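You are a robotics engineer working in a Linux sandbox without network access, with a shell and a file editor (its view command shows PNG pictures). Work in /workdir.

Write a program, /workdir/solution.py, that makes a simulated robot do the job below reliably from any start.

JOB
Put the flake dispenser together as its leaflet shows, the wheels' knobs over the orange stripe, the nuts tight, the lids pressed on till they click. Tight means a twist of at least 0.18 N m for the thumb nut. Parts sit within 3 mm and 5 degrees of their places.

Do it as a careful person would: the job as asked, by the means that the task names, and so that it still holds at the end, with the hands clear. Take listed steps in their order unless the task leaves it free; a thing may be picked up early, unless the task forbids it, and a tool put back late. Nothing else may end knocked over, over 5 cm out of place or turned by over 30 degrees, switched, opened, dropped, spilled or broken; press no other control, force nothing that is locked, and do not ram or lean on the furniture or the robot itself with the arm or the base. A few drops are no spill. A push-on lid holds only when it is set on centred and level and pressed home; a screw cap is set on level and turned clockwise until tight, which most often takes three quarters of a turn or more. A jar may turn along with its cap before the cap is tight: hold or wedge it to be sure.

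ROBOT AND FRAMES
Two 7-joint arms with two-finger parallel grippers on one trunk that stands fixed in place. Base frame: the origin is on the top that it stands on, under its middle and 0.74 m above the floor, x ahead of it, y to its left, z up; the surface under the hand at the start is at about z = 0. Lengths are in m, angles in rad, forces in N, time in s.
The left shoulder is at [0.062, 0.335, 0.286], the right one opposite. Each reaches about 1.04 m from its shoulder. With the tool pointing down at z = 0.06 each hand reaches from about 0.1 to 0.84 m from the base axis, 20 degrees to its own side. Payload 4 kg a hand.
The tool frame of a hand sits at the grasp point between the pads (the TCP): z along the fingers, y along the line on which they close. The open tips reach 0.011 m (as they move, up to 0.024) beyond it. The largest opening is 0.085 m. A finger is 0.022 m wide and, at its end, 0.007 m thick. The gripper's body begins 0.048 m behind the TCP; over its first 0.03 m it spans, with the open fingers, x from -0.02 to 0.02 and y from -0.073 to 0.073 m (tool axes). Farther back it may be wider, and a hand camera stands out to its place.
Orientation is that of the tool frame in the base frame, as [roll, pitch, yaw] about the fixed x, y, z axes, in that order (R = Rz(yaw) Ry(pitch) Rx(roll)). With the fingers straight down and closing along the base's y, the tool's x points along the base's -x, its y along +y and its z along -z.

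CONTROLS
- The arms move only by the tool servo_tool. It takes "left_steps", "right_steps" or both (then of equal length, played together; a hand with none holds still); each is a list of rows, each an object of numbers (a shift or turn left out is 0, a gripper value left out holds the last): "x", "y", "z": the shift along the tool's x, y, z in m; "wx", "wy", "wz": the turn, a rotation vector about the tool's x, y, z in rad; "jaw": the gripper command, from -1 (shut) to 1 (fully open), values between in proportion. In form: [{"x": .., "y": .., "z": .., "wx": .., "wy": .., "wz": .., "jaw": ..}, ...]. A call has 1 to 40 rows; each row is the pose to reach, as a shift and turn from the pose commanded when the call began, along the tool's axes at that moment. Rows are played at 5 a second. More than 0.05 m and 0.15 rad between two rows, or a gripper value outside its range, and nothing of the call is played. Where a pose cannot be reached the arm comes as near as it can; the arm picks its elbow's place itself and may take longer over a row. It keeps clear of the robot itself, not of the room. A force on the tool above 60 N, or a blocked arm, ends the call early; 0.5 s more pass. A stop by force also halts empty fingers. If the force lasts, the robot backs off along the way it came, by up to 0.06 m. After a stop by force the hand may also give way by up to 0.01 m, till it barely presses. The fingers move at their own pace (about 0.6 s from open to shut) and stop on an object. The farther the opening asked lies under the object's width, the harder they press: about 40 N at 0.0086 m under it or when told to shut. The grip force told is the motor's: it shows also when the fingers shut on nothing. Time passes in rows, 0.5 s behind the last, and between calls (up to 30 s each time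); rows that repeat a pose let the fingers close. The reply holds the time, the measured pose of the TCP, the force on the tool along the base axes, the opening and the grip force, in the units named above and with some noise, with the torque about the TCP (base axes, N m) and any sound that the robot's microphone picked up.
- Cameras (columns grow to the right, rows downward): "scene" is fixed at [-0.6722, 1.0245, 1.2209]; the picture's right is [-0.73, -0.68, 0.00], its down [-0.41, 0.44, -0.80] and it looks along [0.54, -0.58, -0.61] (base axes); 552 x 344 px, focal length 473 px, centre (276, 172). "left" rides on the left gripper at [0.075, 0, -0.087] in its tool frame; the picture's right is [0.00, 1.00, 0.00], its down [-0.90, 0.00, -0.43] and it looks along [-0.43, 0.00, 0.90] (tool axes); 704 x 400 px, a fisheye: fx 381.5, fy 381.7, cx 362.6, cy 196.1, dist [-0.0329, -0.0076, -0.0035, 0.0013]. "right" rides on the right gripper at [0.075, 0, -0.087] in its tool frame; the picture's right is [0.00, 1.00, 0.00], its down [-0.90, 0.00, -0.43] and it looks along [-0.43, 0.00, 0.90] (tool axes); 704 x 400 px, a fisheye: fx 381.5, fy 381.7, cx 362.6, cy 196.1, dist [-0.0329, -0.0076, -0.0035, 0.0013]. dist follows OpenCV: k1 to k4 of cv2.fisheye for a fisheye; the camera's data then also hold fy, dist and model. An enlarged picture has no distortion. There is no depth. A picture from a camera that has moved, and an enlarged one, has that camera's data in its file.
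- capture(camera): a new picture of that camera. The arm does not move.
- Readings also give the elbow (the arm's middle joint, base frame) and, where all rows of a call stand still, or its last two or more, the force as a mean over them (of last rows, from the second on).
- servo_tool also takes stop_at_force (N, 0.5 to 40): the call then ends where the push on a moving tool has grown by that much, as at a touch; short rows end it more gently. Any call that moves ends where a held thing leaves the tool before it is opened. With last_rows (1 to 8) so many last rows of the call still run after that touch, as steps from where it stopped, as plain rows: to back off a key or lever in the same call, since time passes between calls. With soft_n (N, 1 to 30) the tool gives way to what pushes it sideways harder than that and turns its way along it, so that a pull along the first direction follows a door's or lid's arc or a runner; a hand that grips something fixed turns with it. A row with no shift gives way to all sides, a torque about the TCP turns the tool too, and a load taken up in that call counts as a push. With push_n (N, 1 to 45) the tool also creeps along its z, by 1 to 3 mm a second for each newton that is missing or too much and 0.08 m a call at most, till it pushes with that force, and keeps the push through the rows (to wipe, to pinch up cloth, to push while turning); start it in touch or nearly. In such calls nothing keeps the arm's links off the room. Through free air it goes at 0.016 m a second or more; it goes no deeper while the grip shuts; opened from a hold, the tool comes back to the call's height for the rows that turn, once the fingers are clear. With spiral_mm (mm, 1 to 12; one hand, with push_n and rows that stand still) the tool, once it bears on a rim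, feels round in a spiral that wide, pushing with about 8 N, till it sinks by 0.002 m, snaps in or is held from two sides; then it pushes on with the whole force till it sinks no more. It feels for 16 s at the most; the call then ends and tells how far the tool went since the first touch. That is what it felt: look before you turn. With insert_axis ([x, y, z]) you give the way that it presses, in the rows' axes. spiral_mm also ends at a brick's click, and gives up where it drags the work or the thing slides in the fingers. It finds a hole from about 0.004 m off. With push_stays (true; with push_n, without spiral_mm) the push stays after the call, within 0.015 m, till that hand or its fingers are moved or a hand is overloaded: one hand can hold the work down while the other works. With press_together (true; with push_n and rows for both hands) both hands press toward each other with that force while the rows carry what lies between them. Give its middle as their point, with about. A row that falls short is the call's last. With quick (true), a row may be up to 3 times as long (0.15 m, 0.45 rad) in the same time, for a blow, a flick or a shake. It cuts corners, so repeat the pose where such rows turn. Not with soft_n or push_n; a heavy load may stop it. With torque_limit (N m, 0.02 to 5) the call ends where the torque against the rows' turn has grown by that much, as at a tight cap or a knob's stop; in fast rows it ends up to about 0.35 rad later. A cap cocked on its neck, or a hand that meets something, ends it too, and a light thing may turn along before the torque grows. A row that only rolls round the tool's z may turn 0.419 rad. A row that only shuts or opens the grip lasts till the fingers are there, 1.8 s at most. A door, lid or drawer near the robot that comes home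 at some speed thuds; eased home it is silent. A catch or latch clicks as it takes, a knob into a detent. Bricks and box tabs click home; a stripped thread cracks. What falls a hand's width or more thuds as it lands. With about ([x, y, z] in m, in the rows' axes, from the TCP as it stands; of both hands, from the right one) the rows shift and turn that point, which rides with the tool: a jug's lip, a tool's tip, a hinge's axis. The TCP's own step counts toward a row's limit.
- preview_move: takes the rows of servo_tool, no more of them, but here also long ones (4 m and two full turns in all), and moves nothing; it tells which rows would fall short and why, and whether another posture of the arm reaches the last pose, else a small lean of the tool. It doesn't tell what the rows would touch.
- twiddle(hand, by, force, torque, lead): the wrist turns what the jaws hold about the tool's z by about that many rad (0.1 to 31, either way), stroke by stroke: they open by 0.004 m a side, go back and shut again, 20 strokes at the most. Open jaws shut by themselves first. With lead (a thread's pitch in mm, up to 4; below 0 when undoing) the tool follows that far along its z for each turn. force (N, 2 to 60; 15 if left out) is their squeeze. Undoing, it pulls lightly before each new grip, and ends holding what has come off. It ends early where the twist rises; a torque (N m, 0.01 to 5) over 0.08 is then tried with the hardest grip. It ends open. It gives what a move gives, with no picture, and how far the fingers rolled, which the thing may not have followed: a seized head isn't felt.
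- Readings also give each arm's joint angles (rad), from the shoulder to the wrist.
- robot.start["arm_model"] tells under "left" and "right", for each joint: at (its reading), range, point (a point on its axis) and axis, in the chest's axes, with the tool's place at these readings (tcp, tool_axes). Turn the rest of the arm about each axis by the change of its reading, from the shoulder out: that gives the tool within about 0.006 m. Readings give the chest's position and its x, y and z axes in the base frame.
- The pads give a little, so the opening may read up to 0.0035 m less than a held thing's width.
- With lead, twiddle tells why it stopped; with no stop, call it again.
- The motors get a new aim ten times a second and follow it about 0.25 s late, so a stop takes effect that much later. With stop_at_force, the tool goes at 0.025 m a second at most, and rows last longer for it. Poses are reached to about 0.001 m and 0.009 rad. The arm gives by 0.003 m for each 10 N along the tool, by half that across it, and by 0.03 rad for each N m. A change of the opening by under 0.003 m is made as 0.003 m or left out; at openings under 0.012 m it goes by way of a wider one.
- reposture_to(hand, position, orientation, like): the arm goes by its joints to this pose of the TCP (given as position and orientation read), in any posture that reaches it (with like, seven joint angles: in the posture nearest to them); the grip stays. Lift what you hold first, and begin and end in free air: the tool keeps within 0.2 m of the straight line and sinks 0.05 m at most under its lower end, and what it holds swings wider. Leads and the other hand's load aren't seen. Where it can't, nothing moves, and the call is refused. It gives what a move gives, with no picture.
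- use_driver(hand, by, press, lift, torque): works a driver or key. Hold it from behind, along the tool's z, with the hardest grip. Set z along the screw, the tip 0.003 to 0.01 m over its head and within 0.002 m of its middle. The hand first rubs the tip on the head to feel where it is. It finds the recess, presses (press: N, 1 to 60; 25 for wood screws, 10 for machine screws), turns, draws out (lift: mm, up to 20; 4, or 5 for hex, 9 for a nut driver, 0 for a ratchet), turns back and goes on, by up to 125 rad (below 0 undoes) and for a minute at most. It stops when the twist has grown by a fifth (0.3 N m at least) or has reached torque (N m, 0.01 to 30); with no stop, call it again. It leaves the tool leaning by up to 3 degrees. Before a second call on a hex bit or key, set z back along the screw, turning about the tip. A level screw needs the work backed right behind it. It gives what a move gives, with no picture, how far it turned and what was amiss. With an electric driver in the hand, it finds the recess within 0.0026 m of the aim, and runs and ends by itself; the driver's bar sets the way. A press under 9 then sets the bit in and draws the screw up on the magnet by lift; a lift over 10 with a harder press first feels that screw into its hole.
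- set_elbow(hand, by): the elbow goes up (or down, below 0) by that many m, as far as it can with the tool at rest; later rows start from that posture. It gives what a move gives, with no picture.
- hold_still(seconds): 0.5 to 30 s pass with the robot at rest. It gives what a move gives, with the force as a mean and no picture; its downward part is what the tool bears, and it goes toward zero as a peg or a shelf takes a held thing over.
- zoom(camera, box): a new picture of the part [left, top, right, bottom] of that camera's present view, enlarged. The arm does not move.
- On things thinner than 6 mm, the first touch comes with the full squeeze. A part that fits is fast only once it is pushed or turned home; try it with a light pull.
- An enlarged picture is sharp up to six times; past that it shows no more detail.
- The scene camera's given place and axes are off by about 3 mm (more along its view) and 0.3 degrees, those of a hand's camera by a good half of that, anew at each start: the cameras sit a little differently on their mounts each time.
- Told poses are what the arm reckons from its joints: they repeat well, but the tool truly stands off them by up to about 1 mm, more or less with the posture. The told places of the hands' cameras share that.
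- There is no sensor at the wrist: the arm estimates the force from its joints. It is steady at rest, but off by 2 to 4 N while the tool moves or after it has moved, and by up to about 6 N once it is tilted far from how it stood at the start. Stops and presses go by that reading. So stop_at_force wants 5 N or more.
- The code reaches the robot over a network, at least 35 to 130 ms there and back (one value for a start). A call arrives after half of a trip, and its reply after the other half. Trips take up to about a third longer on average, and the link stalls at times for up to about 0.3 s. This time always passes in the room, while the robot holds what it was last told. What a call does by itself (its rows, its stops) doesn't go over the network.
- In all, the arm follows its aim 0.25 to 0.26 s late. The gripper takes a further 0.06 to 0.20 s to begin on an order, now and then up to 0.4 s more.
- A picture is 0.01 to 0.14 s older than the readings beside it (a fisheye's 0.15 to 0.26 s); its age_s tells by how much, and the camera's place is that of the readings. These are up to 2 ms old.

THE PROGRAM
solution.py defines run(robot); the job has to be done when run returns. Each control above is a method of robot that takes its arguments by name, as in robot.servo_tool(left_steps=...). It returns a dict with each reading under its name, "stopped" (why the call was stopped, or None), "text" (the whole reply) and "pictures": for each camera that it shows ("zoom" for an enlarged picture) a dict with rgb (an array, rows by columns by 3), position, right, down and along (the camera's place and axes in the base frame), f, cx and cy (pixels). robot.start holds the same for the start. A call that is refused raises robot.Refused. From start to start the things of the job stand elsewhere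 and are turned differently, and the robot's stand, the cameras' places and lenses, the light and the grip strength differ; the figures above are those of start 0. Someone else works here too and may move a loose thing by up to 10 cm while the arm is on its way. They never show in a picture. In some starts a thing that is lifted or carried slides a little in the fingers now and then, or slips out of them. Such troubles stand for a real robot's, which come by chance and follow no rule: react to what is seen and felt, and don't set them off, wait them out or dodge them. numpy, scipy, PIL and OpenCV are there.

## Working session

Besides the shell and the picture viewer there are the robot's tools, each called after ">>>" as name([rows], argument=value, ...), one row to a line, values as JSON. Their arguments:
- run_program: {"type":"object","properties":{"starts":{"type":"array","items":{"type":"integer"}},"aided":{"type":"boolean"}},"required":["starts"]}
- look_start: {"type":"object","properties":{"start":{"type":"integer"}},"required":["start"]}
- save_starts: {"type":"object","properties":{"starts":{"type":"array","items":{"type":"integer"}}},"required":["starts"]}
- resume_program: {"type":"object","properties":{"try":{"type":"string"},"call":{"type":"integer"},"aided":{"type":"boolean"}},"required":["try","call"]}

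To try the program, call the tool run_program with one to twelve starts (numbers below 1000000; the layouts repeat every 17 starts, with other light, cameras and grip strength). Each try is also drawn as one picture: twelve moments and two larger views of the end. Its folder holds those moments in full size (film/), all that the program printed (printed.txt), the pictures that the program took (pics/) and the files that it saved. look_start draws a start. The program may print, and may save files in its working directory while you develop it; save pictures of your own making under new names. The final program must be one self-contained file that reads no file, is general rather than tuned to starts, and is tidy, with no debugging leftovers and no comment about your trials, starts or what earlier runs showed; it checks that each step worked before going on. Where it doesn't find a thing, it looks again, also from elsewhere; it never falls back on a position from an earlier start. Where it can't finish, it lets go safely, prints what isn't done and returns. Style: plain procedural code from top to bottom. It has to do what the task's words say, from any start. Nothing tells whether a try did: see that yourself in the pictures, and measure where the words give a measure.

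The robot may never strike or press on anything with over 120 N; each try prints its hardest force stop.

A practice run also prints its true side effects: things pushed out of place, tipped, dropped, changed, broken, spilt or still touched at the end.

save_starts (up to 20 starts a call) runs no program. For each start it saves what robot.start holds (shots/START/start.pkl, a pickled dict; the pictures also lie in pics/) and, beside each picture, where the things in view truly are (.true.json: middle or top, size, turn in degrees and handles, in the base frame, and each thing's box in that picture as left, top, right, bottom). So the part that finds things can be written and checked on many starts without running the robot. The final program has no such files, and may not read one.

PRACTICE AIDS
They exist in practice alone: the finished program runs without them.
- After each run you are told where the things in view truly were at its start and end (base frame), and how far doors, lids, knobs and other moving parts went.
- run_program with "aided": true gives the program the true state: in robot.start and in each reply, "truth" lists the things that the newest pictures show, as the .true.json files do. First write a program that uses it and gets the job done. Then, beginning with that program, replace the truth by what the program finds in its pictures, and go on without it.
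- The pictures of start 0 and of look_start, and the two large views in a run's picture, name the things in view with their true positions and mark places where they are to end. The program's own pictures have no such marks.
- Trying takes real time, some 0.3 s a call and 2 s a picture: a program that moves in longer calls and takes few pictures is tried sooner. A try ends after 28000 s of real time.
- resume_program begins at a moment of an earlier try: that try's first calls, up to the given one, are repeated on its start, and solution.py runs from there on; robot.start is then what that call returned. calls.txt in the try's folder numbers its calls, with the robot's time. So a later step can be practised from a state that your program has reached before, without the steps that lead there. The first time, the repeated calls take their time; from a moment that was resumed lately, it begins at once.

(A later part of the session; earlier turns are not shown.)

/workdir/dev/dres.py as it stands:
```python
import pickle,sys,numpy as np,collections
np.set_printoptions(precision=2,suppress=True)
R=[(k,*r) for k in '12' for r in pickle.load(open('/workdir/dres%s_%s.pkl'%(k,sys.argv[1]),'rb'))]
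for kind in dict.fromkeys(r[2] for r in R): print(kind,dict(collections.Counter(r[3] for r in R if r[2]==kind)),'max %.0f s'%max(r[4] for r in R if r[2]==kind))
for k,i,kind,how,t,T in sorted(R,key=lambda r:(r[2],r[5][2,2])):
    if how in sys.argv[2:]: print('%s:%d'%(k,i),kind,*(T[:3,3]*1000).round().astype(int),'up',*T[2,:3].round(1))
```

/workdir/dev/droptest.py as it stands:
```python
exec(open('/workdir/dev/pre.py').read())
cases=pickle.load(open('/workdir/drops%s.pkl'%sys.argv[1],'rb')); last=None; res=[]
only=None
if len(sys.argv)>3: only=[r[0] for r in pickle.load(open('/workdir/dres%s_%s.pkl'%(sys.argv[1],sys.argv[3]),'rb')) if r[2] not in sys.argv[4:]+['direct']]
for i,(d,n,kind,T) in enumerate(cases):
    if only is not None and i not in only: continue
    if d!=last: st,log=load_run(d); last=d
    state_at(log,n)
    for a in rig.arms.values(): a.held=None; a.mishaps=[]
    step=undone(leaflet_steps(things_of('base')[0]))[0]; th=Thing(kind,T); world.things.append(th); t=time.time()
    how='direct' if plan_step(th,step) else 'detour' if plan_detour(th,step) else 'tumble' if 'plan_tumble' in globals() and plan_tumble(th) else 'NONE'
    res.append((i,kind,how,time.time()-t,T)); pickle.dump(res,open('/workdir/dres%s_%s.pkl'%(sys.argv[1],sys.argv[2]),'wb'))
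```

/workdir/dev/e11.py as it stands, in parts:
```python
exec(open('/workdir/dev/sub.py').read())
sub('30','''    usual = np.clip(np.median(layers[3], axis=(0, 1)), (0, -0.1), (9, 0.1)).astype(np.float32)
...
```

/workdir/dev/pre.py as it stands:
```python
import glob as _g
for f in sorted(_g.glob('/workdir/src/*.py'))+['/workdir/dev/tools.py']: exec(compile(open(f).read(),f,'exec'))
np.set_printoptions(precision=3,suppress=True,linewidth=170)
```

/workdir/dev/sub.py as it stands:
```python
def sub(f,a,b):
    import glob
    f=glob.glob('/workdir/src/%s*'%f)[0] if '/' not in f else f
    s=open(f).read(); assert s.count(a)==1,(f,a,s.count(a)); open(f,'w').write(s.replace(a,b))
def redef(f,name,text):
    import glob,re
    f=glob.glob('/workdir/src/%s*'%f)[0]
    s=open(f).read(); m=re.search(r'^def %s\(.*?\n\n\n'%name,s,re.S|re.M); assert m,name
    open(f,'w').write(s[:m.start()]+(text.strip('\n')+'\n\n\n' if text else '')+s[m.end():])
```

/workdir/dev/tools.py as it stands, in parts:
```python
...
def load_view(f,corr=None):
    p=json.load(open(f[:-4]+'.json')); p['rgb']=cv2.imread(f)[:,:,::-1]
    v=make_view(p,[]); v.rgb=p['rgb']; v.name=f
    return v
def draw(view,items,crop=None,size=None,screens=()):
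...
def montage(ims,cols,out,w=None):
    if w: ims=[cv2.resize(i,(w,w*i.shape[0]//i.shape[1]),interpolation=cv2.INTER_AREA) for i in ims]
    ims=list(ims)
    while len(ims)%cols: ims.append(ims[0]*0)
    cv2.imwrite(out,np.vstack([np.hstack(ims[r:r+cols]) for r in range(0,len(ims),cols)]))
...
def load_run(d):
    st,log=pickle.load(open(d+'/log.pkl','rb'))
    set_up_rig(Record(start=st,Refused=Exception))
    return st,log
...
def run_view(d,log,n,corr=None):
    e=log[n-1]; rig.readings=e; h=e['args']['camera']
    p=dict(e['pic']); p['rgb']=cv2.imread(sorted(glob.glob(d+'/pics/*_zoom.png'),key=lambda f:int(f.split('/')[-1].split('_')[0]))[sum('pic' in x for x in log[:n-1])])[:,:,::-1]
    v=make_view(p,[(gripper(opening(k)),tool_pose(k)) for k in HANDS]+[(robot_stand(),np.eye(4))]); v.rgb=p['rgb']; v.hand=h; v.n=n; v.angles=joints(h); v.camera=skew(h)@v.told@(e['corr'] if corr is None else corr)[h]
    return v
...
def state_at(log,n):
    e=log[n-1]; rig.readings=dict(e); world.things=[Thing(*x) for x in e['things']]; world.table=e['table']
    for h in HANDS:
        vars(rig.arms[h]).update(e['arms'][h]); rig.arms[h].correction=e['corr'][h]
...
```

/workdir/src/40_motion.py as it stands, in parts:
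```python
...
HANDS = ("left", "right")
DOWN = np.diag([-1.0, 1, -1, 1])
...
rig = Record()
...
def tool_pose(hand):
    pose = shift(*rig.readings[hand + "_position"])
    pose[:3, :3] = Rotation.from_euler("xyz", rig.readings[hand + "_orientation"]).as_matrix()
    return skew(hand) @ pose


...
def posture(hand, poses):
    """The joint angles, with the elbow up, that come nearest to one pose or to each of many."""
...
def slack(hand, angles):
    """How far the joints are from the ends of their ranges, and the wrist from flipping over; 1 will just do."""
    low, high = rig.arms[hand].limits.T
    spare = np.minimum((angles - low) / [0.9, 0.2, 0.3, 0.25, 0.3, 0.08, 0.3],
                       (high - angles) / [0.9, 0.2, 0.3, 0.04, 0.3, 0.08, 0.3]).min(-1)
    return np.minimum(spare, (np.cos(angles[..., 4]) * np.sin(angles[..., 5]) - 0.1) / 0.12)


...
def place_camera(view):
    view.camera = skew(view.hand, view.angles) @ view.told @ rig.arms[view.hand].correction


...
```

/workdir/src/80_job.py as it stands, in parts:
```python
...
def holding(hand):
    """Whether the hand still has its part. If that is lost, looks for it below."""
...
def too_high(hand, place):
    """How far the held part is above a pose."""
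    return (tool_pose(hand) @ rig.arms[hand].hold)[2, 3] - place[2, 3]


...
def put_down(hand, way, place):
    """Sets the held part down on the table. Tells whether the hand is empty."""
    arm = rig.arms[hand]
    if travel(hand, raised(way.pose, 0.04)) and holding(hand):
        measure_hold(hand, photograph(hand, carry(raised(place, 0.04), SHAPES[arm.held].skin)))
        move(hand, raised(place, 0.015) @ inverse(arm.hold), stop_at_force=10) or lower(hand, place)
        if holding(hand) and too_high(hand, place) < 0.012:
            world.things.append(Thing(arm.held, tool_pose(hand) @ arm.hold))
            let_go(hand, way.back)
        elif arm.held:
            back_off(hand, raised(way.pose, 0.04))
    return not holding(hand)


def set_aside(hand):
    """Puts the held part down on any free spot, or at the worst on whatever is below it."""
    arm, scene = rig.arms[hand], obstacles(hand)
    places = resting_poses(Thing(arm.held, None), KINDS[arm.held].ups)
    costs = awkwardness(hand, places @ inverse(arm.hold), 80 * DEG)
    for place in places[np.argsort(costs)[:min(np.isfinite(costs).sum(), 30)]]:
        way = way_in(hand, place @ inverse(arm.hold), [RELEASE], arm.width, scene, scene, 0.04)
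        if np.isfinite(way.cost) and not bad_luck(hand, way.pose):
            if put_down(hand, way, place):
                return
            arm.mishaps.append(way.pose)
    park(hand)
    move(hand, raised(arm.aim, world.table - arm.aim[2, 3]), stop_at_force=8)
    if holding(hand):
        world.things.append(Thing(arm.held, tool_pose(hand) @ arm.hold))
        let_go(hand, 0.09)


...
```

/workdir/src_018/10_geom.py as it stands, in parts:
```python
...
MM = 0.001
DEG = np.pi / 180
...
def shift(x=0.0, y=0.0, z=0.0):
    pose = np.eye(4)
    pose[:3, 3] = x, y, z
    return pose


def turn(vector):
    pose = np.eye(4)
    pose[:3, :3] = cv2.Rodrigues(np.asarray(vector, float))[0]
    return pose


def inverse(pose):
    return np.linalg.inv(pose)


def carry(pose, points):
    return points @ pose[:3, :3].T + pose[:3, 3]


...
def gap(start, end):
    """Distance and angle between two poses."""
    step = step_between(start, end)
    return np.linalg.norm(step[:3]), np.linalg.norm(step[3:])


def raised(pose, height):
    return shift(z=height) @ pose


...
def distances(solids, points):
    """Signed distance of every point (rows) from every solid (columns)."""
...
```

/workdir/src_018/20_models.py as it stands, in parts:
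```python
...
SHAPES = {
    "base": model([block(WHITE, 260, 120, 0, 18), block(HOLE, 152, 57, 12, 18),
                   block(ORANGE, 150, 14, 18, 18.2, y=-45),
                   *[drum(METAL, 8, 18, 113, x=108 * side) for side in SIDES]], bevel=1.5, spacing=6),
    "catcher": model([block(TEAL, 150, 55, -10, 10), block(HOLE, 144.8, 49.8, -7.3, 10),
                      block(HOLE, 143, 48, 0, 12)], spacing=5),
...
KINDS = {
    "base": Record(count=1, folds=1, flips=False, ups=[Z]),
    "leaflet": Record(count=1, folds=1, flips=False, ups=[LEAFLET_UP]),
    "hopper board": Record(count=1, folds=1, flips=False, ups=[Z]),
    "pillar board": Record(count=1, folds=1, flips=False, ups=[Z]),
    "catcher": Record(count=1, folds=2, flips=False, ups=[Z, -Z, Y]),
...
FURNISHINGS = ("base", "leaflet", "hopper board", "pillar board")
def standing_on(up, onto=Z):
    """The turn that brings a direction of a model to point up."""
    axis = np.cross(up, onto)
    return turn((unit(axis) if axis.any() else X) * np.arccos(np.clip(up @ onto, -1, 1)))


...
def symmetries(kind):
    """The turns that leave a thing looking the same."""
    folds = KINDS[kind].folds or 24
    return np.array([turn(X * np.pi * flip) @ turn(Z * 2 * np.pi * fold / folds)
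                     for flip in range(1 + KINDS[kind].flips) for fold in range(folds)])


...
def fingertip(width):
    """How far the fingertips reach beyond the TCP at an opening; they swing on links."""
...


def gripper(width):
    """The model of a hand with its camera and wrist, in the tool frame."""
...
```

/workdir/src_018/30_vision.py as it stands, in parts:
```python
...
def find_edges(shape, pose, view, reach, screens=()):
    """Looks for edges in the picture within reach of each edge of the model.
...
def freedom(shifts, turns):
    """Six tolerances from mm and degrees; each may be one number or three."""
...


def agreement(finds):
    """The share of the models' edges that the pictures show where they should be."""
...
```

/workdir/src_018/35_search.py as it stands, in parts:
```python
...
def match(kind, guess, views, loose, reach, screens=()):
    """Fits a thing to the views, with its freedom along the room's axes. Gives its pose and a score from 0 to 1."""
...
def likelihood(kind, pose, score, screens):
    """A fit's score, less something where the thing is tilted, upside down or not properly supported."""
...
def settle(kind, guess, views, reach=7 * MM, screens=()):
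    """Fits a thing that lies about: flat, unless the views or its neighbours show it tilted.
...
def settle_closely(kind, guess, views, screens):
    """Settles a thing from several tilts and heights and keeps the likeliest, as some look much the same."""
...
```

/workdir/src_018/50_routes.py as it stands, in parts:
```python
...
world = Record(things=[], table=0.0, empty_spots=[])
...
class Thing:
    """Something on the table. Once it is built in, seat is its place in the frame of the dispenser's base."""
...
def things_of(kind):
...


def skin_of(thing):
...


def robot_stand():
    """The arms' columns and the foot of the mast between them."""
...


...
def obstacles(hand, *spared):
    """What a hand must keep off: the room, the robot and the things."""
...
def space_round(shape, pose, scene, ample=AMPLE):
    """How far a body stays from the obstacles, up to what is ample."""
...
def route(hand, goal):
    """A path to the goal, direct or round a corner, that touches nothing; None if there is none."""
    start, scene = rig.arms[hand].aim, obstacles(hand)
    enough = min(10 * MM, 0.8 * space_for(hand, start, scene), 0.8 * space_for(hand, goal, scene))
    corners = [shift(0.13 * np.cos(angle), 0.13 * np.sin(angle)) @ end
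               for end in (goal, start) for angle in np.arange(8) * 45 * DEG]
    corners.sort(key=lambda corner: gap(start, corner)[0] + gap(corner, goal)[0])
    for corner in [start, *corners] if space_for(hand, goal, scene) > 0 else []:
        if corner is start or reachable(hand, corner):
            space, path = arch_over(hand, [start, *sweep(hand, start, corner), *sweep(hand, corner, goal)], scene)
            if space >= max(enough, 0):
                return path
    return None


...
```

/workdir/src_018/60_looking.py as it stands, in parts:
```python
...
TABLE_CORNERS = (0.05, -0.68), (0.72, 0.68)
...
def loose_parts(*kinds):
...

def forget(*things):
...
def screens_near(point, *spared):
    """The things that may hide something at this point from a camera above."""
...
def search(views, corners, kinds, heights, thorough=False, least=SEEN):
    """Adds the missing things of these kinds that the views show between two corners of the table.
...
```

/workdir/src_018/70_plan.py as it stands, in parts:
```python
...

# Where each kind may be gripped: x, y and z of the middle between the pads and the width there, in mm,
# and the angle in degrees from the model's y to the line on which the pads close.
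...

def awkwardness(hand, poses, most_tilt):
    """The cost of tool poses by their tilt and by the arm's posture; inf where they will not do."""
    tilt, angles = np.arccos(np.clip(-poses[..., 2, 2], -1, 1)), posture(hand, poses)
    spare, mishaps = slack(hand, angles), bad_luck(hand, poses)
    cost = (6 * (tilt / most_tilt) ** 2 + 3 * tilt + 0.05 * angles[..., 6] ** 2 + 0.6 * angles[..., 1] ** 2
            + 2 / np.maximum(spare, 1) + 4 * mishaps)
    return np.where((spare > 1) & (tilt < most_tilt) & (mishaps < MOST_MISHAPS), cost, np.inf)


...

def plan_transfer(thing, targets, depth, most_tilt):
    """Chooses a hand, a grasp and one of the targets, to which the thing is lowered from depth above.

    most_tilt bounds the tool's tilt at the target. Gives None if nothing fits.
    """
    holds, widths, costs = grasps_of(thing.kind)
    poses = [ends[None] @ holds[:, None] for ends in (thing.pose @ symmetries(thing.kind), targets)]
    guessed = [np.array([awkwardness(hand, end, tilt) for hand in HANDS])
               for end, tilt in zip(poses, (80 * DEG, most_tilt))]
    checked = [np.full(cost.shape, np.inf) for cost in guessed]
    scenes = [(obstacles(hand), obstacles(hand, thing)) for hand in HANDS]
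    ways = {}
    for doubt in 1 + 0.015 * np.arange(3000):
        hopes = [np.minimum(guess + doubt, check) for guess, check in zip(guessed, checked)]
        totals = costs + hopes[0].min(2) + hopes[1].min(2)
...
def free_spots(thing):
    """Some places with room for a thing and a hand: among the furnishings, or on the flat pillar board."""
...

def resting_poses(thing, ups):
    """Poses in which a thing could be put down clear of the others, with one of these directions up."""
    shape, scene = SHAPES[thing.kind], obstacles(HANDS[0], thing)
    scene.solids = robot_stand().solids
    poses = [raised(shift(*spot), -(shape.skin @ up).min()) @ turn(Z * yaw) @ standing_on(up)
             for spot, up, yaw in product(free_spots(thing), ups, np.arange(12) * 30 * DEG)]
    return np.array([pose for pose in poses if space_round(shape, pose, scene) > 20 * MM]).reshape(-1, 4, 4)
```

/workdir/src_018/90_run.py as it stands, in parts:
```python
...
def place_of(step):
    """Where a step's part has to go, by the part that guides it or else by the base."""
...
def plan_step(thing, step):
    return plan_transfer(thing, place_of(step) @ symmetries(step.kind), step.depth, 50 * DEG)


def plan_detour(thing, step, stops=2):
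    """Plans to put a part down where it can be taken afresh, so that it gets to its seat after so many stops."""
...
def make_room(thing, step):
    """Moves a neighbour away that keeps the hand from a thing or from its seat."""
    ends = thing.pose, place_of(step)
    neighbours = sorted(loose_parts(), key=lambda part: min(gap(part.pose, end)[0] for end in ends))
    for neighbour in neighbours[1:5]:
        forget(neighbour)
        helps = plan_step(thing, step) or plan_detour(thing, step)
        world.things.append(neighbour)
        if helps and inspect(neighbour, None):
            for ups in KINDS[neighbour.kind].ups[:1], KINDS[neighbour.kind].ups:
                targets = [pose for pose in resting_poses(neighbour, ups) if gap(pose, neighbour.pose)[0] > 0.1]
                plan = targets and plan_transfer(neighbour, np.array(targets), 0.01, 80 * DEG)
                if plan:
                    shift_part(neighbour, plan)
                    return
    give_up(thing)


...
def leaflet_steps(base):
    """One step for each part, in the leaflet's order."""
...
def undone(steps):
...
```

```bash
cd /workdir && pkill -f droptest; cat > /tmp/e3.py <<'EOF'
exec(open('/workdir/dev/sub.py').read())
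s=open('/workdir/src/70_plan.py').read()
a=s.index('# Where each kind may be gripped'); b=s.index('def awkwardness')
s=s[:a]+'''# Where each kind may be gripped, best first: x, y and z of the middle between the pads and the width
# there, in mm, and the line on which the pads close. A makeshift grip only serves to shift a part.
GRIPS = {
    "catcher": [(x, 0, 3, 55, Y) for x in (0, -25, 25, -50, 50)] + [(0, 26.2, 10, 2.6, Y)],
    "pillar": [(0, 0, z, 22, Y) for z in (20, 0, -20)],
    "plate": [(x, 0, 2.5, 56, Y) for x in (0, -25, 25, -50, 50, -75, 75)],
    "nut": [(0, 0, z, 28, Y) for z in (4, 0)],
    "chute": [(0, 0, z, 52, line) for z in (22, 9) for line in (Y, -X)],
    "wheel": [(0, 0, -35, 31, Y), (0, 0, 6, 35, Y)],
    "hopper": [(0, 0, z, 59, Y) for z in (28, 0)],
    "lid": [(0, 0, 9, 22, Y), (0, 0, -2, 60, Y)],
}
MAKESHIFT_GRIPS = {
    "catcher": [(0, 22, 0, 20, line) for line in (Z, -Z)],
    "pillar": [(0, 0, 0, 70, Z), (0, 0, 30, 22, Y)],
    "plate": [(0, 22, 0, 8, Z)],
    "nut": [(x, 0, 0, 16, line) for x in (0, 5) for line in (Z, -Z)],
    "chute": [(0, 0, -26, 36, Y), (0, 0, -26, 36, X), (0, 0, -8, 52, Y), (0, 0, -8, 52, X), (24.6, 0, 29, 2.8, X)],
    "wheel": [(0, 0, 18, 35, Y), (0, 0, -7, 35, Y)],
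    "hopper": [(0, 0, -25, 58, Y)] + [(x, 0, z, 58, Y) for x in (-18, 18) for z in (0, 28)],
    "lid": [(x, 0, -4, 60, Y) for x in (-18, 18)] + [(0, 23, -8.2, 11.5, line) for line in (Z, -Z)],
}
# How far off that middle the pads may sit, how far their tips reach past it (mm), and the cost of that.
BITES = [(0, 14, 0), (0, 9, 0.4), (0, 5, 1.5), (6, 7, 1.8), (-6, 7, 1.8)]
MAKESHIFT_BITES = [(6, 3.5, 5), (-6, 3.5, 5)]
# By how many degrees each kind may lean as it is put down, best first. Below TOPPLING it drops flat when let go.
LEANS = {"catcher": (0, 30, 55, 180), "pillar": (0, 90), "plate": (0, 30, 55), "nut": (0, 30, 55, 90, 180),
         "chute": (0, 90, 180), "wheel": (90, 0), "hopper": (0, 90, 180), "lid": (0, 30, 55, 143)}
TOPPLING = 60
RELEASE = 9 * MM


@lru_cache(maxsize=None)
def grasps_of(kind, makeshift):
    """All ways to hold a kind: the tool's poses in the model's frame, the widths and the costs."""
    found = []
    for (rank, (x, y, z, width, line)), (aside, bite, cost), pitch in product(
            enumerate(GRIPS[kind] + makeshift * MAKESHIFT_GRIPS[kind]), BITES + makeshift * MAKESHIFT_BITES,
            np.arange(24) * 15 * DEG):
        pose = (shift(x * MM, y * MM, z * MM) @ standing_on(Y, onto=line) @ DOWN @ turn(Y * pitch)
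                @ shift(aside * MM, 0, bite * MM - fingertip(width * MM)))
        if distances(gripper((width + 4) * MM).solids, carry(inverse(pose), SHAPES[kind].skin)).min() > 1.2 * MM:
            found.append((pose, width * MM, cost + 0.5 * rank + abs(x) / 16 + y / 4 + 4 * (rank >= len(GRIPS[kind]))))
    return [np.array(column) for column in zip(*found)]


'''+s[b:]
open('/workdir/src/70_plan.py','w').write(s)
sub('70','''def plan_transfer(thing, targets, depth, most_tilt):''','''def plan_transfer(thing, targets, depth=0.01, most_tilt=80 * DEG, makeshift=True):''')
sub('70','''grasps_of(thing.kind)
''','''grasps_of(thing.kind, makeshift)
''')
redef('70','resting_poses','''def resting_poses(thing, lean):
    """Poses in which a thing could be put down clear of the others, leaning by so many degrees."""
    shape, scene = SHAPES[thing.kind], obstacles(HANDS[0], thing)
    scene.solids = robot_stand().solids
    sides = (0,) if lean in (0, 180) else (0, 180) if not KINDS[thing.kind].folds else (0, 90, 180, 270)
    stances = [turn(Y * lean * DEG) @ turn(Z * side * DEG) for side in sides]
    poses = [raised(shift(*spot), -carry(stance, shape.skin)[:, 2].min()) @ turn(Z * yaw) @ stance
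             for spot, stance, yaw in product(free_spots(thing), stances, np.arange(12) * 30 * DEG)]
    return np.array([pose for pose in poses if space_round(shape, pose, scene) > 20 * MM]).reshape(-1, 4, 4)


def at_rest(kind, pose):
    """How a part comes to lie when it is let go at this pose, in touch with the table."""
    if not np.cos(TOPPLING * DEG) < pose[2, 2] < np.cos(10 * DEG):
        return pose
    skin = carry(pose, SHAPES[kind].skin)
    pivot = skin[skin[:, 2].argmin()]
    flat = shift(*pivot) @ standing_on(pose[:3, 2]) @ shift(*-pivot) @ pose
    return raised(flat, pivot[2] - carry(flat, SHAPES[kind].skin)[:, 2].min())
''')
sub('80','''        if holding(hand) and too_high(hand, place) < 0.012:
            world.things.append(Thing(arm.held, tool_pose(hand) @ arm.hold))''','''        if holding(hand) and too_high(hand, place) < 0.012:
            world.things.append(Thing(arm.held, at_rest(arm.held, tool_pose(hand) @ arm.hold)))''')
sub('80','''    places = resting_poses(Thing(arm.held, None), KINDS[arm.held].ups)''','''    places = np.vstack([resting_poses(Thing(arm.held, None), lean) for lean in LEANS[arm.held]])''')
sub('90','''step.depth, 50 * DEG)''','''step.depth, 50 * DEG, makeshift=False)''')
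redef('90','plan_detour','''def plan_detour(thing, step, leans=None):
    """Plans to put a part down where it can be taken afresh, for its seat or for a stop where it leans less."""
    leans = LEANS[thing.kind] if leans is None else leans
    for rank, lean in enumerate(leans):
        targets = resting_poses(thing, lean)
        for _ in range(3 if rank else 8):
            plan = len(targets) and plan_transfer(thing, targets)
            if not plan:
                break
            pose, stop = thing.pose, plan.target.pose @ plan.hold
            thing.pose = at_rest(thing.kind, stop)
            onward = plan_step(thing, step) or lean > TOPPLING and plan_detour(thing, step, leans[:rank])
            misses = np.array([gap(target, stop) for target in targets])
            targets, thing.pose = targets[(misses > (0.01, 0.6)).any(1)], pose
            if onward:
                return plan
    return None
''')
sub('90','''            for ups in KINDS[neighbour.kind].ups[:1], KINDS[neighbour.kind].ups:
                targets = [pose for pose in resting_poses(neighbour, ups) if gap(pose, neighbour.pose)[0] > 0.1]
                plan = targets and plan_transfer(neighbour, np.array(targets), 0.01, 80 * DEG)''','''            for lean in LEANS[neighbour.kind]:
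                targets = [pose for pose in resting_poses(neighbour, lean) if gap(pose, neighbour.pose)[0] > 0.1]
                plan = targets and plan_transfer(neighbour, np.array(targets))''')
EOF
python3 /tmp/e3.py; export OMP_NUM_THREADS=1 OPENBLAS_NUM_THREADS=1; time (timeout 570 python3 dev/droptest.py 1 b a detour & timeout 570 python3 dev/droptest.py 2 b a detour; wait); python3 dev/dres.py b NONE
```

```text
plate {'detour': 1, 'NONE': 1} max 7 s
nut {'detour': 15, 'NONE': 6} max 75 s
chute {'detour': 11, 'NONE': 2} max 15 s
hopper {'detour': 3} max 9 s
lid {'detour': 17} max 18 s
catcher {'NONE': 3, 'detour': 1} max 10 s
pillar {'detour': 2} max 23 s
wheel {'NONE': 1} max 27 s
1:33 catcher 180 167 11 up 0.0 -0.1 -1.0
1:69 catcher 302 180 21 up -0.1 -0.2 -1.0
2:2 catcher 230 19 78 up 0.2 1.0 0.0
2:79 chute 353 -218 41 up 0.3 -0.9 -0.2
1:81 chute 428 -322 42 up -0.8 -0.6 0.0
2:45 nut 315 216 10 up 0.0 -0.0 -1.0
2:10 nut 336 168 1 up 0.0 0.0 -1.0
2:75 nut 304 300 10 up 0.0 0.0 -1.0
1:166 nut 266 139 13 up -0.0 -0.0 -1.0
2:74 nut 142 315 2 up -0.0 -0.0 -1.0
1:76 nut 274 46 28 up 1.0 -0.0 -0.0
2:42 plate 366 134 77 up 0.0 -1.0 0.0
2:83 wheel 87 79 12 up 1.0 0.0 0.0
real	9m30.013s
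user	18m28.332s
sys	0m4.209s
```

```bash
cd /workdir && cat > /tmp/e4.py <<'EOF'
exec(open('/workdir/dev/sub.py').read())
redef('70','plan_transfer','''def grounded(kind, ends, holds, widths):
    """Whether each grasp (rows) of a part at each of some poses (columns) would reach into the table or board."""
    floors = np.minimum((SHAPES[kind].skin @ ends[:, 2, :3].T).min(0), world.table + 8 * MM - ends[:, 2, 3])
    return np.array([(carry(hold, gripper(width).skin) @ ends[:, 2, :3].T).min(0) < floors
                     for hold, width in zip(holds, widths)])


def plan_transfer(thing, targets, depth=0.01, most_tilt=80 * DEG, makeshift=True):
    """Chooses a hand, a grasp and one of the targets, to which the thing is lowered from depth above.

    most_tilt bounds the tool's tilt at the target. Gives None if nothing fits.
    """
    holds, widths, costs = grasps_of(thing.kind, makeshift)
    poses, guessed = [], []
    for ends, tilt in (thing.pose @ symmetries(thing.kind), 80 * DEG), (targets, most_tilt):
        poses.append(ends[None] @ holds[:, None])
        guessed.append(np.full((2, len(holds), len(ends)), np.inf))
        clear = ~grounded(thing.kind, ends, holds, widths)
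        guessed[-1][:, clear] = [awkwardness(hand, poses[-1][clear], tilt) for hand in HANDS]
    checked = [np.full(cost.shape, np.inf) for cost in guessed]
    least_guessed, least_checked = (np.array([cost.min(2) for cost in each]) for each in (guessed, checked))
    scenes = [(obstacles(hand), obstacles(hand, thing)) for hand in HANDS]
    ways = {}
    for doubt in 1 + 0.015 * np.arange(3000):
        totals = costs + np.minimum(least_guessed + doubt, least_checked).sum(0)
        if np.isinf(totals.min()):
            break
        arm, grasp = np.unravel_index(totals.argmin(), totals.shape)
        choices = [(end, arm, grasp, np.minimum(guessed[end][arm, grasp] + doubt, checked[end][arm, grasp]).argmin())
                   for end in (0, 1)]
        if all(choice in ways for choice in choices):
            return Record(hand=HANDS[arm], width=widths[grasp], hold=inverse(holds[grasp]), cost=totals.min(),
                          source=ways[choices[0]], target=ways[choices[1]])
        end, _, _, index = choice = next(choice for choice in choices if choice not in ways)
        ways[choice] = way_in(HANDS[arm], poses[end][grasp, index], [RELEASE] if end else [20 * MM, 8 * MM],
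                              widths[grasp], scenes[arm][end], scenes[arm][1], depth + 0.03 if end else 0.1)
        guess, check = guessed[end][arm, grasp], checked[end][arm, grasp]
        check[index], guess[index] = guess[index] + ways[choice].cost, np.inf
        least_guessed[end, arm, grasp], least_checked[end, arm, grasp] = guess.min(), check.min()
    return None
''')
EOF
python3 /tmp/e4.py; cat > /tmp/t4.py <<'EOF'
exec(open('/workdir/dev/pre.py').read())
import cProfile,pstats
def setup(c):
    k,i=c.split(':'); d,n,kind,T=pickle.load(open('/workdir/drops%s.pkl'%k,'rb'))[int(i)]
    st,log=load_run(d); state_at(log,n)
    for a in rig.arms.values(): a.held=None; a.mishaps=[]
    step=undone(leaflet_steps(things_of('base')[0]))[0]; th=Thing(kind,T); world.things.append(th); return th,step
_pt=plan_transfer; _wi=way_in; cnt=[0,0]
def way_in(*a):
    r=_wi(*a); cnt[a[-1]!=0.1]+=1; return r
def plan_transfer(th,tg,*a,**k):
    t=time.time(); cnt[:]=0,0; p=_pt(th,tg,*a,**k)
    print('  ','step' if a else 'lean %d'%round(np.arccos(np.clip(tg[0][2,2],-1,1))/DEG),'from',(th.pose[:3,3]/MM).round(),round(th.pose[2,2],1),len(tg),cnt,'%.1fs'%(time.time()-t),p and (p.hand,round(p.cost),round(p.width/MM),[round(np.arccos(-w.pose[2,2])/DEG) for w in (p.source,p.target)])); return p
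for c in sys.argv[1:]:
    th,step=setup(c); print(c,th.kind,'low',round((skin_of(th)[:,2].min()-world.table)/MM,1))
    plan_step(th,step) or plan_detour(th,step)
EOF
export OMP_NUM_THREADS=1 OPENBLAS_NUM_THREADS=1; python3 /tmp/t4.py 2:45 2:10 1:166 1:33 1:76 2>&1 | cut -c1-120 | head -70
```

```text
/tmp/t4.py:13: RuntimeWarning: invalid value encountered in arccos
  print('  ','step' if a else 'lean %d'%round(np.arccos(np.clip(tg[0][2,2],-1,1))/DEG),'from',(th.pose[:3,3]/MM).round()
2:45 nut low 7.0
   step from [315. 216.  10.] -1.0 24 [0, 0] 0.1s None
   lean 0 from [315. 216.  10.] -1.0 72 [0, 0] 0.6s None
   lean 30 from [315. 216.  10.] -1.0 144 [0, 0] 0.1s None
   lean 55 from [315. 216.  10.] -1.0 144 [0, 0] 0.1s None
   lean 90 from [315. 216.  10.] -1.0 144 [6, 0] 0.1s None
Traceback (most recent call last):
  File "/tmp/t4.py", line 16, in <module>
    plan_step(th,step) or plan_detour(th,step)
                          ~~~~~~~~~~~^^^^^^^^^
  File "/workdir/src/90_run.py", line 46, in plan_detour
    plan = len(targets) and plan_transfer(thing, targets)
                            ~~~~~~~~~~~~~^^^^^^^^^^^^^^^^
  File "/tmp/t4.py", line 13, in plan_transfer
    print('  ','step' if a else 'lean %d'%round(np.arccos(np.clip(tg[0][2,2],-1,1))/DEG),'from',(th.pose[:3,3]/MM).round
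                                                                                                                        
ValueError: cannot convert float NaN to integer
```

```bash
cd /workdir && cat > /tmp/e5.py <<'EOF'
exec(open('/workdir/dev/sub.py').read())
sub('70','''    "nut": [(x, 0, 0, 16, line) for x in (0, 5) for line in (Z, -Z)],''','''    "nut": [(0, 0, -2, 28, Y)] + [(x, 0, 0, 16, line) for x in (0, 5) for line in (Z, -Z)],''')
sub('70','''[(6, 3.5, 5), (-6, 3.5, 5)]''','''[(5.5, 3, 5), (-5.5, 3, 5)]''')
EOF
python3 /tmp/e5.py; sed -i 's/np.arccos(-w.pose\[2,2\])/np.arccos(min(1,-w.pose[2,2]))/' /tmp/t4.py; cp /tmp/t4.py dev/dropwhy.py; export OMP_NUM_THREADS=1 OPENBLAS_NUM_THREADS=1; python3 /tmp/t4.py 2:45 2:10 1:166 1:33 1:76 2>&1 | cut -c1-120 | head -60
```

```text
2:45 nut low 7.0
   step from [315. 216.  10.] -1.0 24 [0, 0] 0.1s None
   lean 0 from [315. 216.  10.] -1.0 72 [0, 0] 0.7s None
   lean 30 from [315. 216.  10.] -1.0 144 [0, 0] 0.1s None
   lean 55 from [315. 216.  10.] -1.0 144 [0, 0] 0.1s None
   lean 90 from [315. 216.  10.] -1.0 144 [38, 30] 0.3s ('left', 30, 28, [30, 60])
   step from [440. -20.   8.] 0.0 24 [14, 0] 0.0s None
   lean 0 from [440. -20.   8.] 0.0 72 [9, 0] 0.1s None
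   lean 30 from [440. -20.   8.] 0.0 144 [9, 16] 0.3s ('left', 12, 28, [30, 30])
   step from [165. 160.   3.] 1.0 24 [19, 1] 0.3s ('right', 6, 28, [0, 0])
2:10 nut low 0.0
   step from [336. 168.   1.] -1.0 24 [0, 0] 0.0s None
   lean 0 from [336. 168.   1.] -1.0 72 [0, 0] 0.1s None
   lean 30 from [336. 168.   1.] -1.0 144 [0, 0] 0.1s None
   lean 55 from [336. 168.   1.] -1.0 144 [0, 0] 0.1s None
   lean 90 from [336. 168.   1.] -1.0 144 [42, 0] 0.2s None
   lean 180 from [336. 168.   1.] -1.0 72 [75, 1] 0.5s ('right', 9, 28, [0, 0])
   step from [400. -60.   1.] -1.0 24 [0, 0] 0.0s None
   lean 0 from [400. -60.   1.] -1.0 72 [0, 0] 0.1s None
   lean 30 from [400. -60.   1.] -1.0 144 [0, 0] 0.1s None
   lean 55 from [400. -60.   1.] -1.0 144 [0, 0] 0.1s None
   lean 90 from [400. -60.   1.] -1.0 144 [59, 0] 0.3s None
   lean 180 from [336. 168.   1.] -1.0 69 [76, 1] 0.6s ('right', 9, 28, [0, 0])
   step from [400. -60.   1.] -1.0 24 [0, 0] 0.0s None
   lean 0 from [400. -60.   1.] -1.0 72 [0, 0] 0.1s None
   lean 30 from [400. -60.   1.] -1.0 144 [0, 0] 0.1s None
   lean 55 from [400. -60.   1.] -1.0 144 [0, 0] 0.1s None
   lean 90 from [400. -60.   1.] -1.0 144 [59, 0] 0.3s None
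   lean 180 from [336. 168.   1.] -1.0 67 [76, 1] 0.6s ('right', 9, 28, [0, 0])
   step from [400. -60.   1.] -1.0 24 [0, 0] 0.0s None
   lean 0 from [400. -60.   1.] -1.0 72 [0, 0] 0.1s None
   lean 30 from [400. -60.   1.] -1.0 144 [0, 0] 0.1s None
   lean 55 from [400. -60.   1.] -1.0 144 [0, 0] 0.1s None
   lean 90 from [400. -60.   1.] -1.0 144 [59, 0] 0.3s None
1:166 nut low 7.2
   step from [266. 139.  13.] -1.0 24 [0, 0] 0.0s None
   lean 0 from [266. 139.  13.] -1.0 96 [0, 0] 0.1s None
   lean 30 from [266. 139.  13.] -1.0 192 [0, 0] 0.1s None
   lean 55 from [266. 139.  13.] -1.0 192 [0, 0] 0.1s None
   lean 90 from [266. 139.  13.] -1.0 192 [45, 17] 0.3s ('right', 31, 28, [30, 60])
   step from [440.  40.  12.] 0.0 24 [12, 14] 0.2s ('right', 19, 28, [45, 45])
1:33 catcher low -0.0
   step from [180. 167.  11.] -1.0 2 [0, 0] 0.8s None
   lean 0 from [180. 167.  11.] -1.0 12 [0, 0] 1.5s None
   lean 30 from [180. 167.  11.] -1.0 88 [0, 0] 0.1s None
   lean 55 from [180. 167.  11.] -1.0 138 [0, 0] 0.1s None
   lean 180 from [180. 167.  11.] -1.0 12 [11, 5] 0.2s ('right', 12, 55, [7, 0])
   step from [ 480. -440.    7.] -1.0 2 [0, 0] 0.0s None
   lean 0 from [ 480. -440.    7.] -1.0 12 [0, 0] 0.0s None
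   lean 30 from [ 480. -440.    7.] -1.0 88 [0, 0] 0.1s None
   lean 55 from [ 480. -440.    7.] -1.0 138 [3, 0] 0.1s None
   lean 180 from [180. 167.  11.] -1.0 11 [11, 4] 0.2s ('right', 12, 55, [7, 0])
   step from [ 480. -440.    7.] -1.0 2 [0, 0] 0.0s None
   lean 0 from [ 480. -440.    7.] -1.0 12 [0, 0] 0.0s None
   lean 30 from [ 480. -440.    7.] -1.0 88 [0, 0] 0.1s None
   lean 55 from [ 480. -440.    7.] -1.0 138 [3, 0] 0.1s None
   lean 180 from [180. 167.  11.] -1.0 10 [12, 3] 0.2s ('right', 12, 55, [7, 0])
   step from [160. 160.   7.] -1.0 2 [0, 0] 0.0s None
   lean 0 from [160. 160.   7.] -1.0 12 [0, 0] 0.0s None
   lean 30 from [160. 160.   7.] -1.0 88 [0, 0] 0.1s None
```

```bash
cd /workdir && cat > /tmp/e6.py <<'EOF'
exec(open('/workdir/dev/sub.py').read())
sub('90','''range(3 if rank else 8)''','''range(8)''')
sub('90','''targets[(misses > (0.01, 0.6)).any(1)], pose''','''targets[(misses > (0.01, np.inf if rank else 0.6)).any(1)], pose''')
EOF
python3 /tmp/e6.py; export OMP_NUM_THREADS=1 OPENBLAS_NUM_THREADS=1; (python3 dev/droptest.py 1 c & python3 dev/droptest.py 2 c; wait) > /tmp/dt.txt 2>&1; cat /tmp/dt.txt | tail -5; python3 dev/dres.py c NONE
```

```text
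catcher {'direct': 33, 'NONE': 3, 'detour': 2} max 16 s
pillar {'direct': 35, 'detour': 23} max 6 s
plate {'detour': 2, 'direct': 29, 'NONE': 1} max 7 s
nut {'detour': 33, 'direct': 24, 'NONE': 1} max 20 s
chute {'detour': 47, 'direct': 19, 'NONE': 4} max 8 s
wheel {'detour': 19, 'direct': 46, 'NONE': 1} max 10 s
hopper {'detour': 42, 'direct': 22} max 9 s
lid {'direct': 29, 'detour': 26, 'NONE': 1} max 14 s
1:33 catcher 180 167 11 up 0.0 -0.1 -1.0
1:69 catcher 302 180 21 up -0.1 -0.2 -1.0
2:2 catcher 230 19 78 up 0.2 1.0 0.0
2:79 chute 353 -218 41 up 0.3 -0.9 -0.2
2:182 chute 285 0 49 up 0.3 1.0 -0.1
2:213 chute 415 -244 49 up -1.0 -0.0 0.0
1:81 chute 428 -322 42 up -0.8 -0.6 0.0
2:123 lid 512 -224 10 up -0.1 -0.5 -0.9
2:143 nut 508 -7 12 up 1.0 -0.0 -0.0
2:42 plate 366 134 77 up 0.0 -1.0 0.0
2:83 wheel 87 79 12 up 1.0 0.0 0.0
```

```bash
cd /workdir && cat > /tmp/e7.py <<'EOF'
exec(open('/workdir/dev/sub.py').read())
sub('70','''"catcher": (0, 30, 55, 180)''','''"catcher": (0, 30, 55, 70, 180)''')
sub('70','''"lid": (0, 30, 55, 143)''','''"lid": (0, 30, 55, 70, 143)''')
sub('70','''TOPPLING = 60''','''TOPPLING = 75''')
EOF
python3 /tmp/e7.py; cat >> dev/tools.py <<'EOF'
def bare_view(d,n):
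    """a view of a run without log; the rig's calibration must be loaded from another run of the same start"""
    calls=[int(l.split()[0]) for l in open(d+'/calls.txt') if 'zoom' in l]
    if n not in calls: return None
    f=sorted(glob.glob(d+'/pics/*_zoom.png'),key=lambda f:int(f.split('/')[-1].split('_')[0]))[calls.index(n)]
    v=load_view(f); best=None
    for h in HANDS:
        T=v.told@inverse(rig.arms[h].mount); v.hand=h; v.angles=posture(h,T); place_camera(v); v.screens=[(gripper(.04),T)]
        sc=sum(agreement([x for x in [find_edges(SHAPES[t.kind],t.pose,v,1.5*MM)] if x]) for t in world.things if t.kind in FURNISHINGS)-(slack(h,v.angles)<.5)
        if best is None or sc>best[0]: best=(sc,h,v.angles)
    v.hand,v.angles=best[1:]; place_camera(v); v.n=n
    return v
EOF
cat > /tmp/t5.py <<'EOF'
exec(open('/workdir/dev/pre.py').read())
st,log=load_run('runs/019_start229'); state_at(log,len(log))
lid=max(things_of('lid'),key=lambda t:t.pose[0,3]); forget(lid)
d='runs/018_start229'; V=lambda a,b:[v for v in (bare_view(d,n) for n in range(a,b+1)) if v]
sv=V(675,729); print(len(sv))
search(sv, TABLE_CORNERS, KINDS, (-MM, 24 * MM), thorough=True)
th=loose_parts('lid')[0]; print(th.pose[:3])
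cl=V(730,742); print([(v.n,v.hand) for v in cl]); sc=screens_near(th.pose[:3,3],th)
p,s=settle_closely('lid',th.pose,cl,sc); print(p[:3],s,likelihood('lid',p,s,sc)); th.pose=p
step=undone(leaflet_steps(things_of('base')[0]))[0]; pl=plan_step(th,step) or plan_detour(th,step); print(pl and (pl.hand,pl.cost,pl.width,(pl.target.pose@pl.hold)[2]))
ims=[draw(v,[(SHAPES['lid'],p)],crop=(p[:3,3],.06),size=300) for v in cl]
st,log=load_run('runs/019_start221')
ns=[n for n,e in enumerate(log,1) if 'pic' in e and any(k=='chute' and s is None and p[1,3]<-.4 for k,p,s in e['things']) and sum(k=='chute' and s is not None for k,p,s in e['things'])==1]
print(ns)
for n in ns+[ns[-1]+k for k in range(1,30) if 'pic' in log[ns[-1]+k-1]]:
    state_at(log,n+1); v=run_view('runs/019_start221',log,n); a=[(h,r) for h,r in rig.arms.items() if r.held]
    P=tool_pose(a[0][0])@a[0][1].hold if a else (loose_parts('chute') or [None])[0]
    if P is None: P=place_of(undone(leaflet_steps(things_of('base')[0]))[0])
    P=getattr(P,'pose',P)
    print(n,[round(match('chute',P@turn(Z*k*90*DEG),[v],freedom(2,2),3*MM)[1],3) for k in (0,1)])
    ims.append(draw(v,[(SHAPES['chute'],P)],crop=(P[:3,3]+.015*Z,.06),size=300))
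montage(ims[:10],5,'v/a.png')
EOF
python3 /tmp/t5.py
```

```text
18
[[ 0.337  0.798  0.5    0.207]
 [ 0.669 -0.577  0.469 -0.405]
 [ 0.663  0.177 -0.728  0.027]]
[(730, 'right'), (733, 'right'), (740, 'right')]
[[ 0.33   0.81   0.486  0.207]
 [ 0.653 -0.567  0.502 -0.404]
 [ 0.682  0.151 -0.716  0.027]] 0.8093444535252888 0.7393444535252888
('right', np.float64(24.57850798052266), np.float64(0.06), array([0.5  , 0.   , 0.866, 0.022]))
[]Traceback (most recent call last):
  File "/tmp/t5.py", line 15, in <module>
    for n in ns+[ns[-1]+k for k in range(1,30) if 'pic' in log[ns[-1]+k-1]]:
                                                               ~~^^^^
IndexError: list index out of range
```

View /workdir/v/a.png

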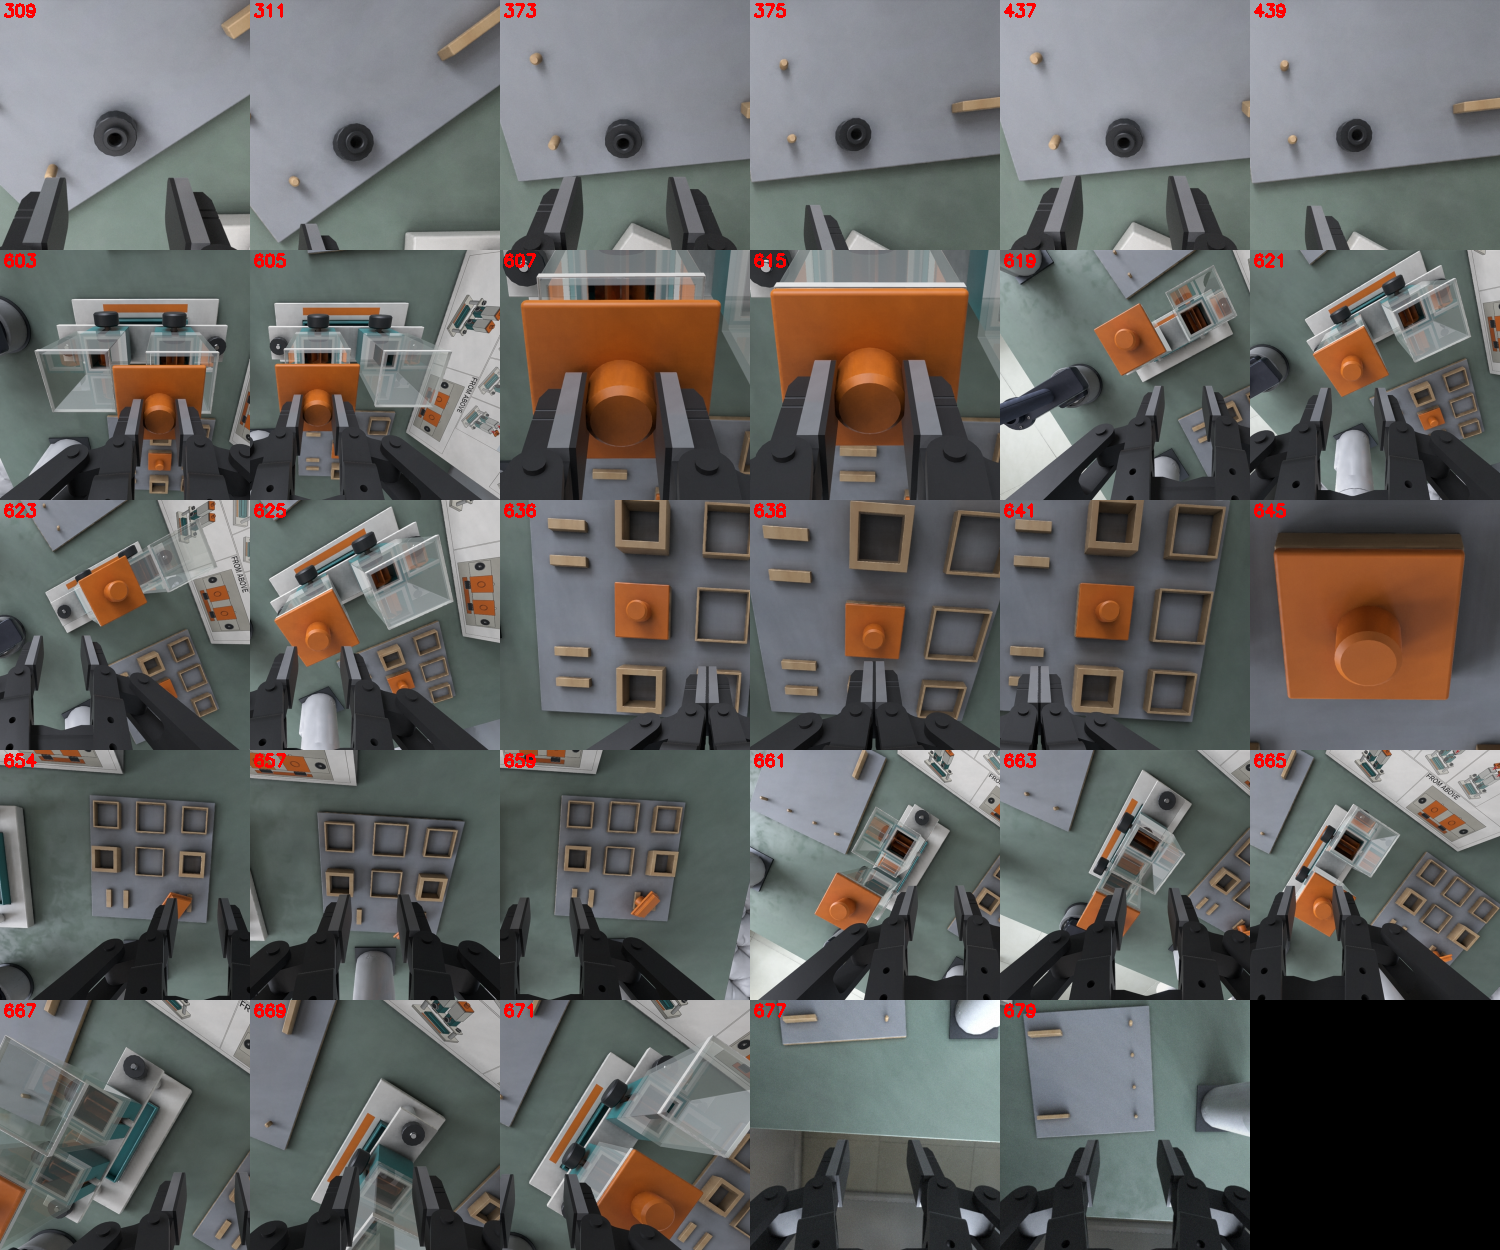

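```bash
cd /workdir && cat > /tmp/t6.py <<'EOF'
exec(open('/workdir/dev/pre.py').read())
for d in sys.argv[1:]:
  st,log=load_run(d); out=[]
  for n,e in enumerate(log,1):
    if n+1<len(log) and any(log[n]['arms'][h]['held']=='chute' and not e['arms'][h]['held'] for h in HANDS):
        h=[h for h in HANDS if log[n]['arms'][h]['held']][0]
        ns=[m for m in range(1,n) if 'pic' in log[m-1]][-4:-1]; after=[m for m in range(n,len(log)) if 'pic' in log[m-1]][:7]
        state_at(log,n); th=min(loose_parts('chute'),key=lambda t:gap(t.pose,tool_pose(h))[0]); vs=[run_view(d,log,m) for m in ns]; sc=screens_near(th.pose[:3,3],th)
        r=[round(float(settle('chute',th.pose@turn(Z*k*90*DEG),vs,3*MM,sc)[1]),2) for k in (0,1)]
        state_at(log,after[-1]+1); c=things_of('chute')[-1]; vs=[run_view(d,log,m) for m in after[-3:]]; sc=screens_near(c.pose[:3,3],c)
        r2=[round(float(match('chute',c.pose@turn(Z*k*90*DEG),vs,freedom(1.5,1),3*MM,sc)[1]),2) for k in (0,1)]
        out.append('%d z%.1f %s %s'%(n,th.pose[2,2],r,r2 if c.seat is not None else ''))
  print(d[-3:],' | '.join(out))
EOF
export OMP_NUM_THREADS=1; python3 /tmp/t6.py runs/019_start* & python3 /tmp/t6.py runs/017_start*; wait
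```

```text
207 322 z1.0 [0.74, 0.66] [0.65, 0.57] | 356 z1.0 [0.77, 0.68] [0.61, 0.55]
221 389 z1.0 [0.63, 0.72] [0.49, 0.57] | 424 z1.0 [0.68, 0.61] [0.58, 0.52]
229 396 z1.0 [0.73, 0.66] [0.59, 0.52] | 430 z1.0 [0.74, 0.65] [0.61, 0.54]
235 345 z1.0 [0.77, 0.69] [0.7, 0.61] | 379 z1.0 [0.69, 0.62] [0.59, 0.51]
237 346 z1.0 [0.78, 0.71] [0.62, 0.55] | 380 z0.0 [0.7, 0.65] [0.43, 0.43] | 407 z1.0 [0.67, 0.61] [0.61, 0.54]
240 331 z1.0 [0.78, 0.68] [0.59, 0.52] | 365 z1.0 [0.73, 0.65] [0.63, 0.57]
241 326 z1.0 [0.76, 0.67] [0.58, 0.53] | 360 z1.0 [0.8, 0.7] [0.59, 0.52]
242 338 z1.0 [0.67, 0.6] [0.63, 0.57] | 376 z-0.0 [0.72, 0.66] [0.27, 0.24] | 404 z1.0 [0.78, 0.69] [0.62, 0.56]
205 372 z1.0 [0.79, 0.72] [0.59, 0.54] | 408 z1.0 [0.79, 0.72] [0.61, 0.56]
206 327 z1.0 [0.76, 0.68] [0.59, 0.52] | 361 z1.0 [0.79, 0.7] [0.64, 0.57]
210 399 z0.0 [0.75, 0.68]  | 424 z-0.0 [0.82, 0.75]  | 448 z1.0 [0.81, 0.73] [0.55, 0.51] | 485 z0.0 [0.75, 0.66] [0.72, 0.7] | 522 z1.0 [0.75, 0.66] [0.63, 0.57]
213 338 z1.0 [0.69, 0.62] [0.67, 0.59] | 373 z1.0 [0.7, 0.62] [0.63, 0.56]
215 364 z1.0 [0.78, 0.71] [0.6, 0.55] | 399 z1.0 [0.73, 0.66] [0.64, 0.58]
217 343 z1.0 [0.75, 0.68] [0.61, 0.53] | 378 z-0.0 [0.79, 0.71] [0.73, 0.71] | 402 z1.0 [0.75, 0.66] [0.62, 0.54]
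219 427 z1.0 [0.76, 0.69] [0.58, 0.53] | 462 z1.0 [0.66, 0.62] [0.53, 0.48]
233 382 z1.0 [0.76, 0.67] [0.59, 0.5] | 415 z-0.0 [0.63, 0.55]  | 438 z-0.0 [0.71, 0.62] [0.34, 0.31] | 471 z1.0 [0.74, 0.64] [0.58, 0.51]
```

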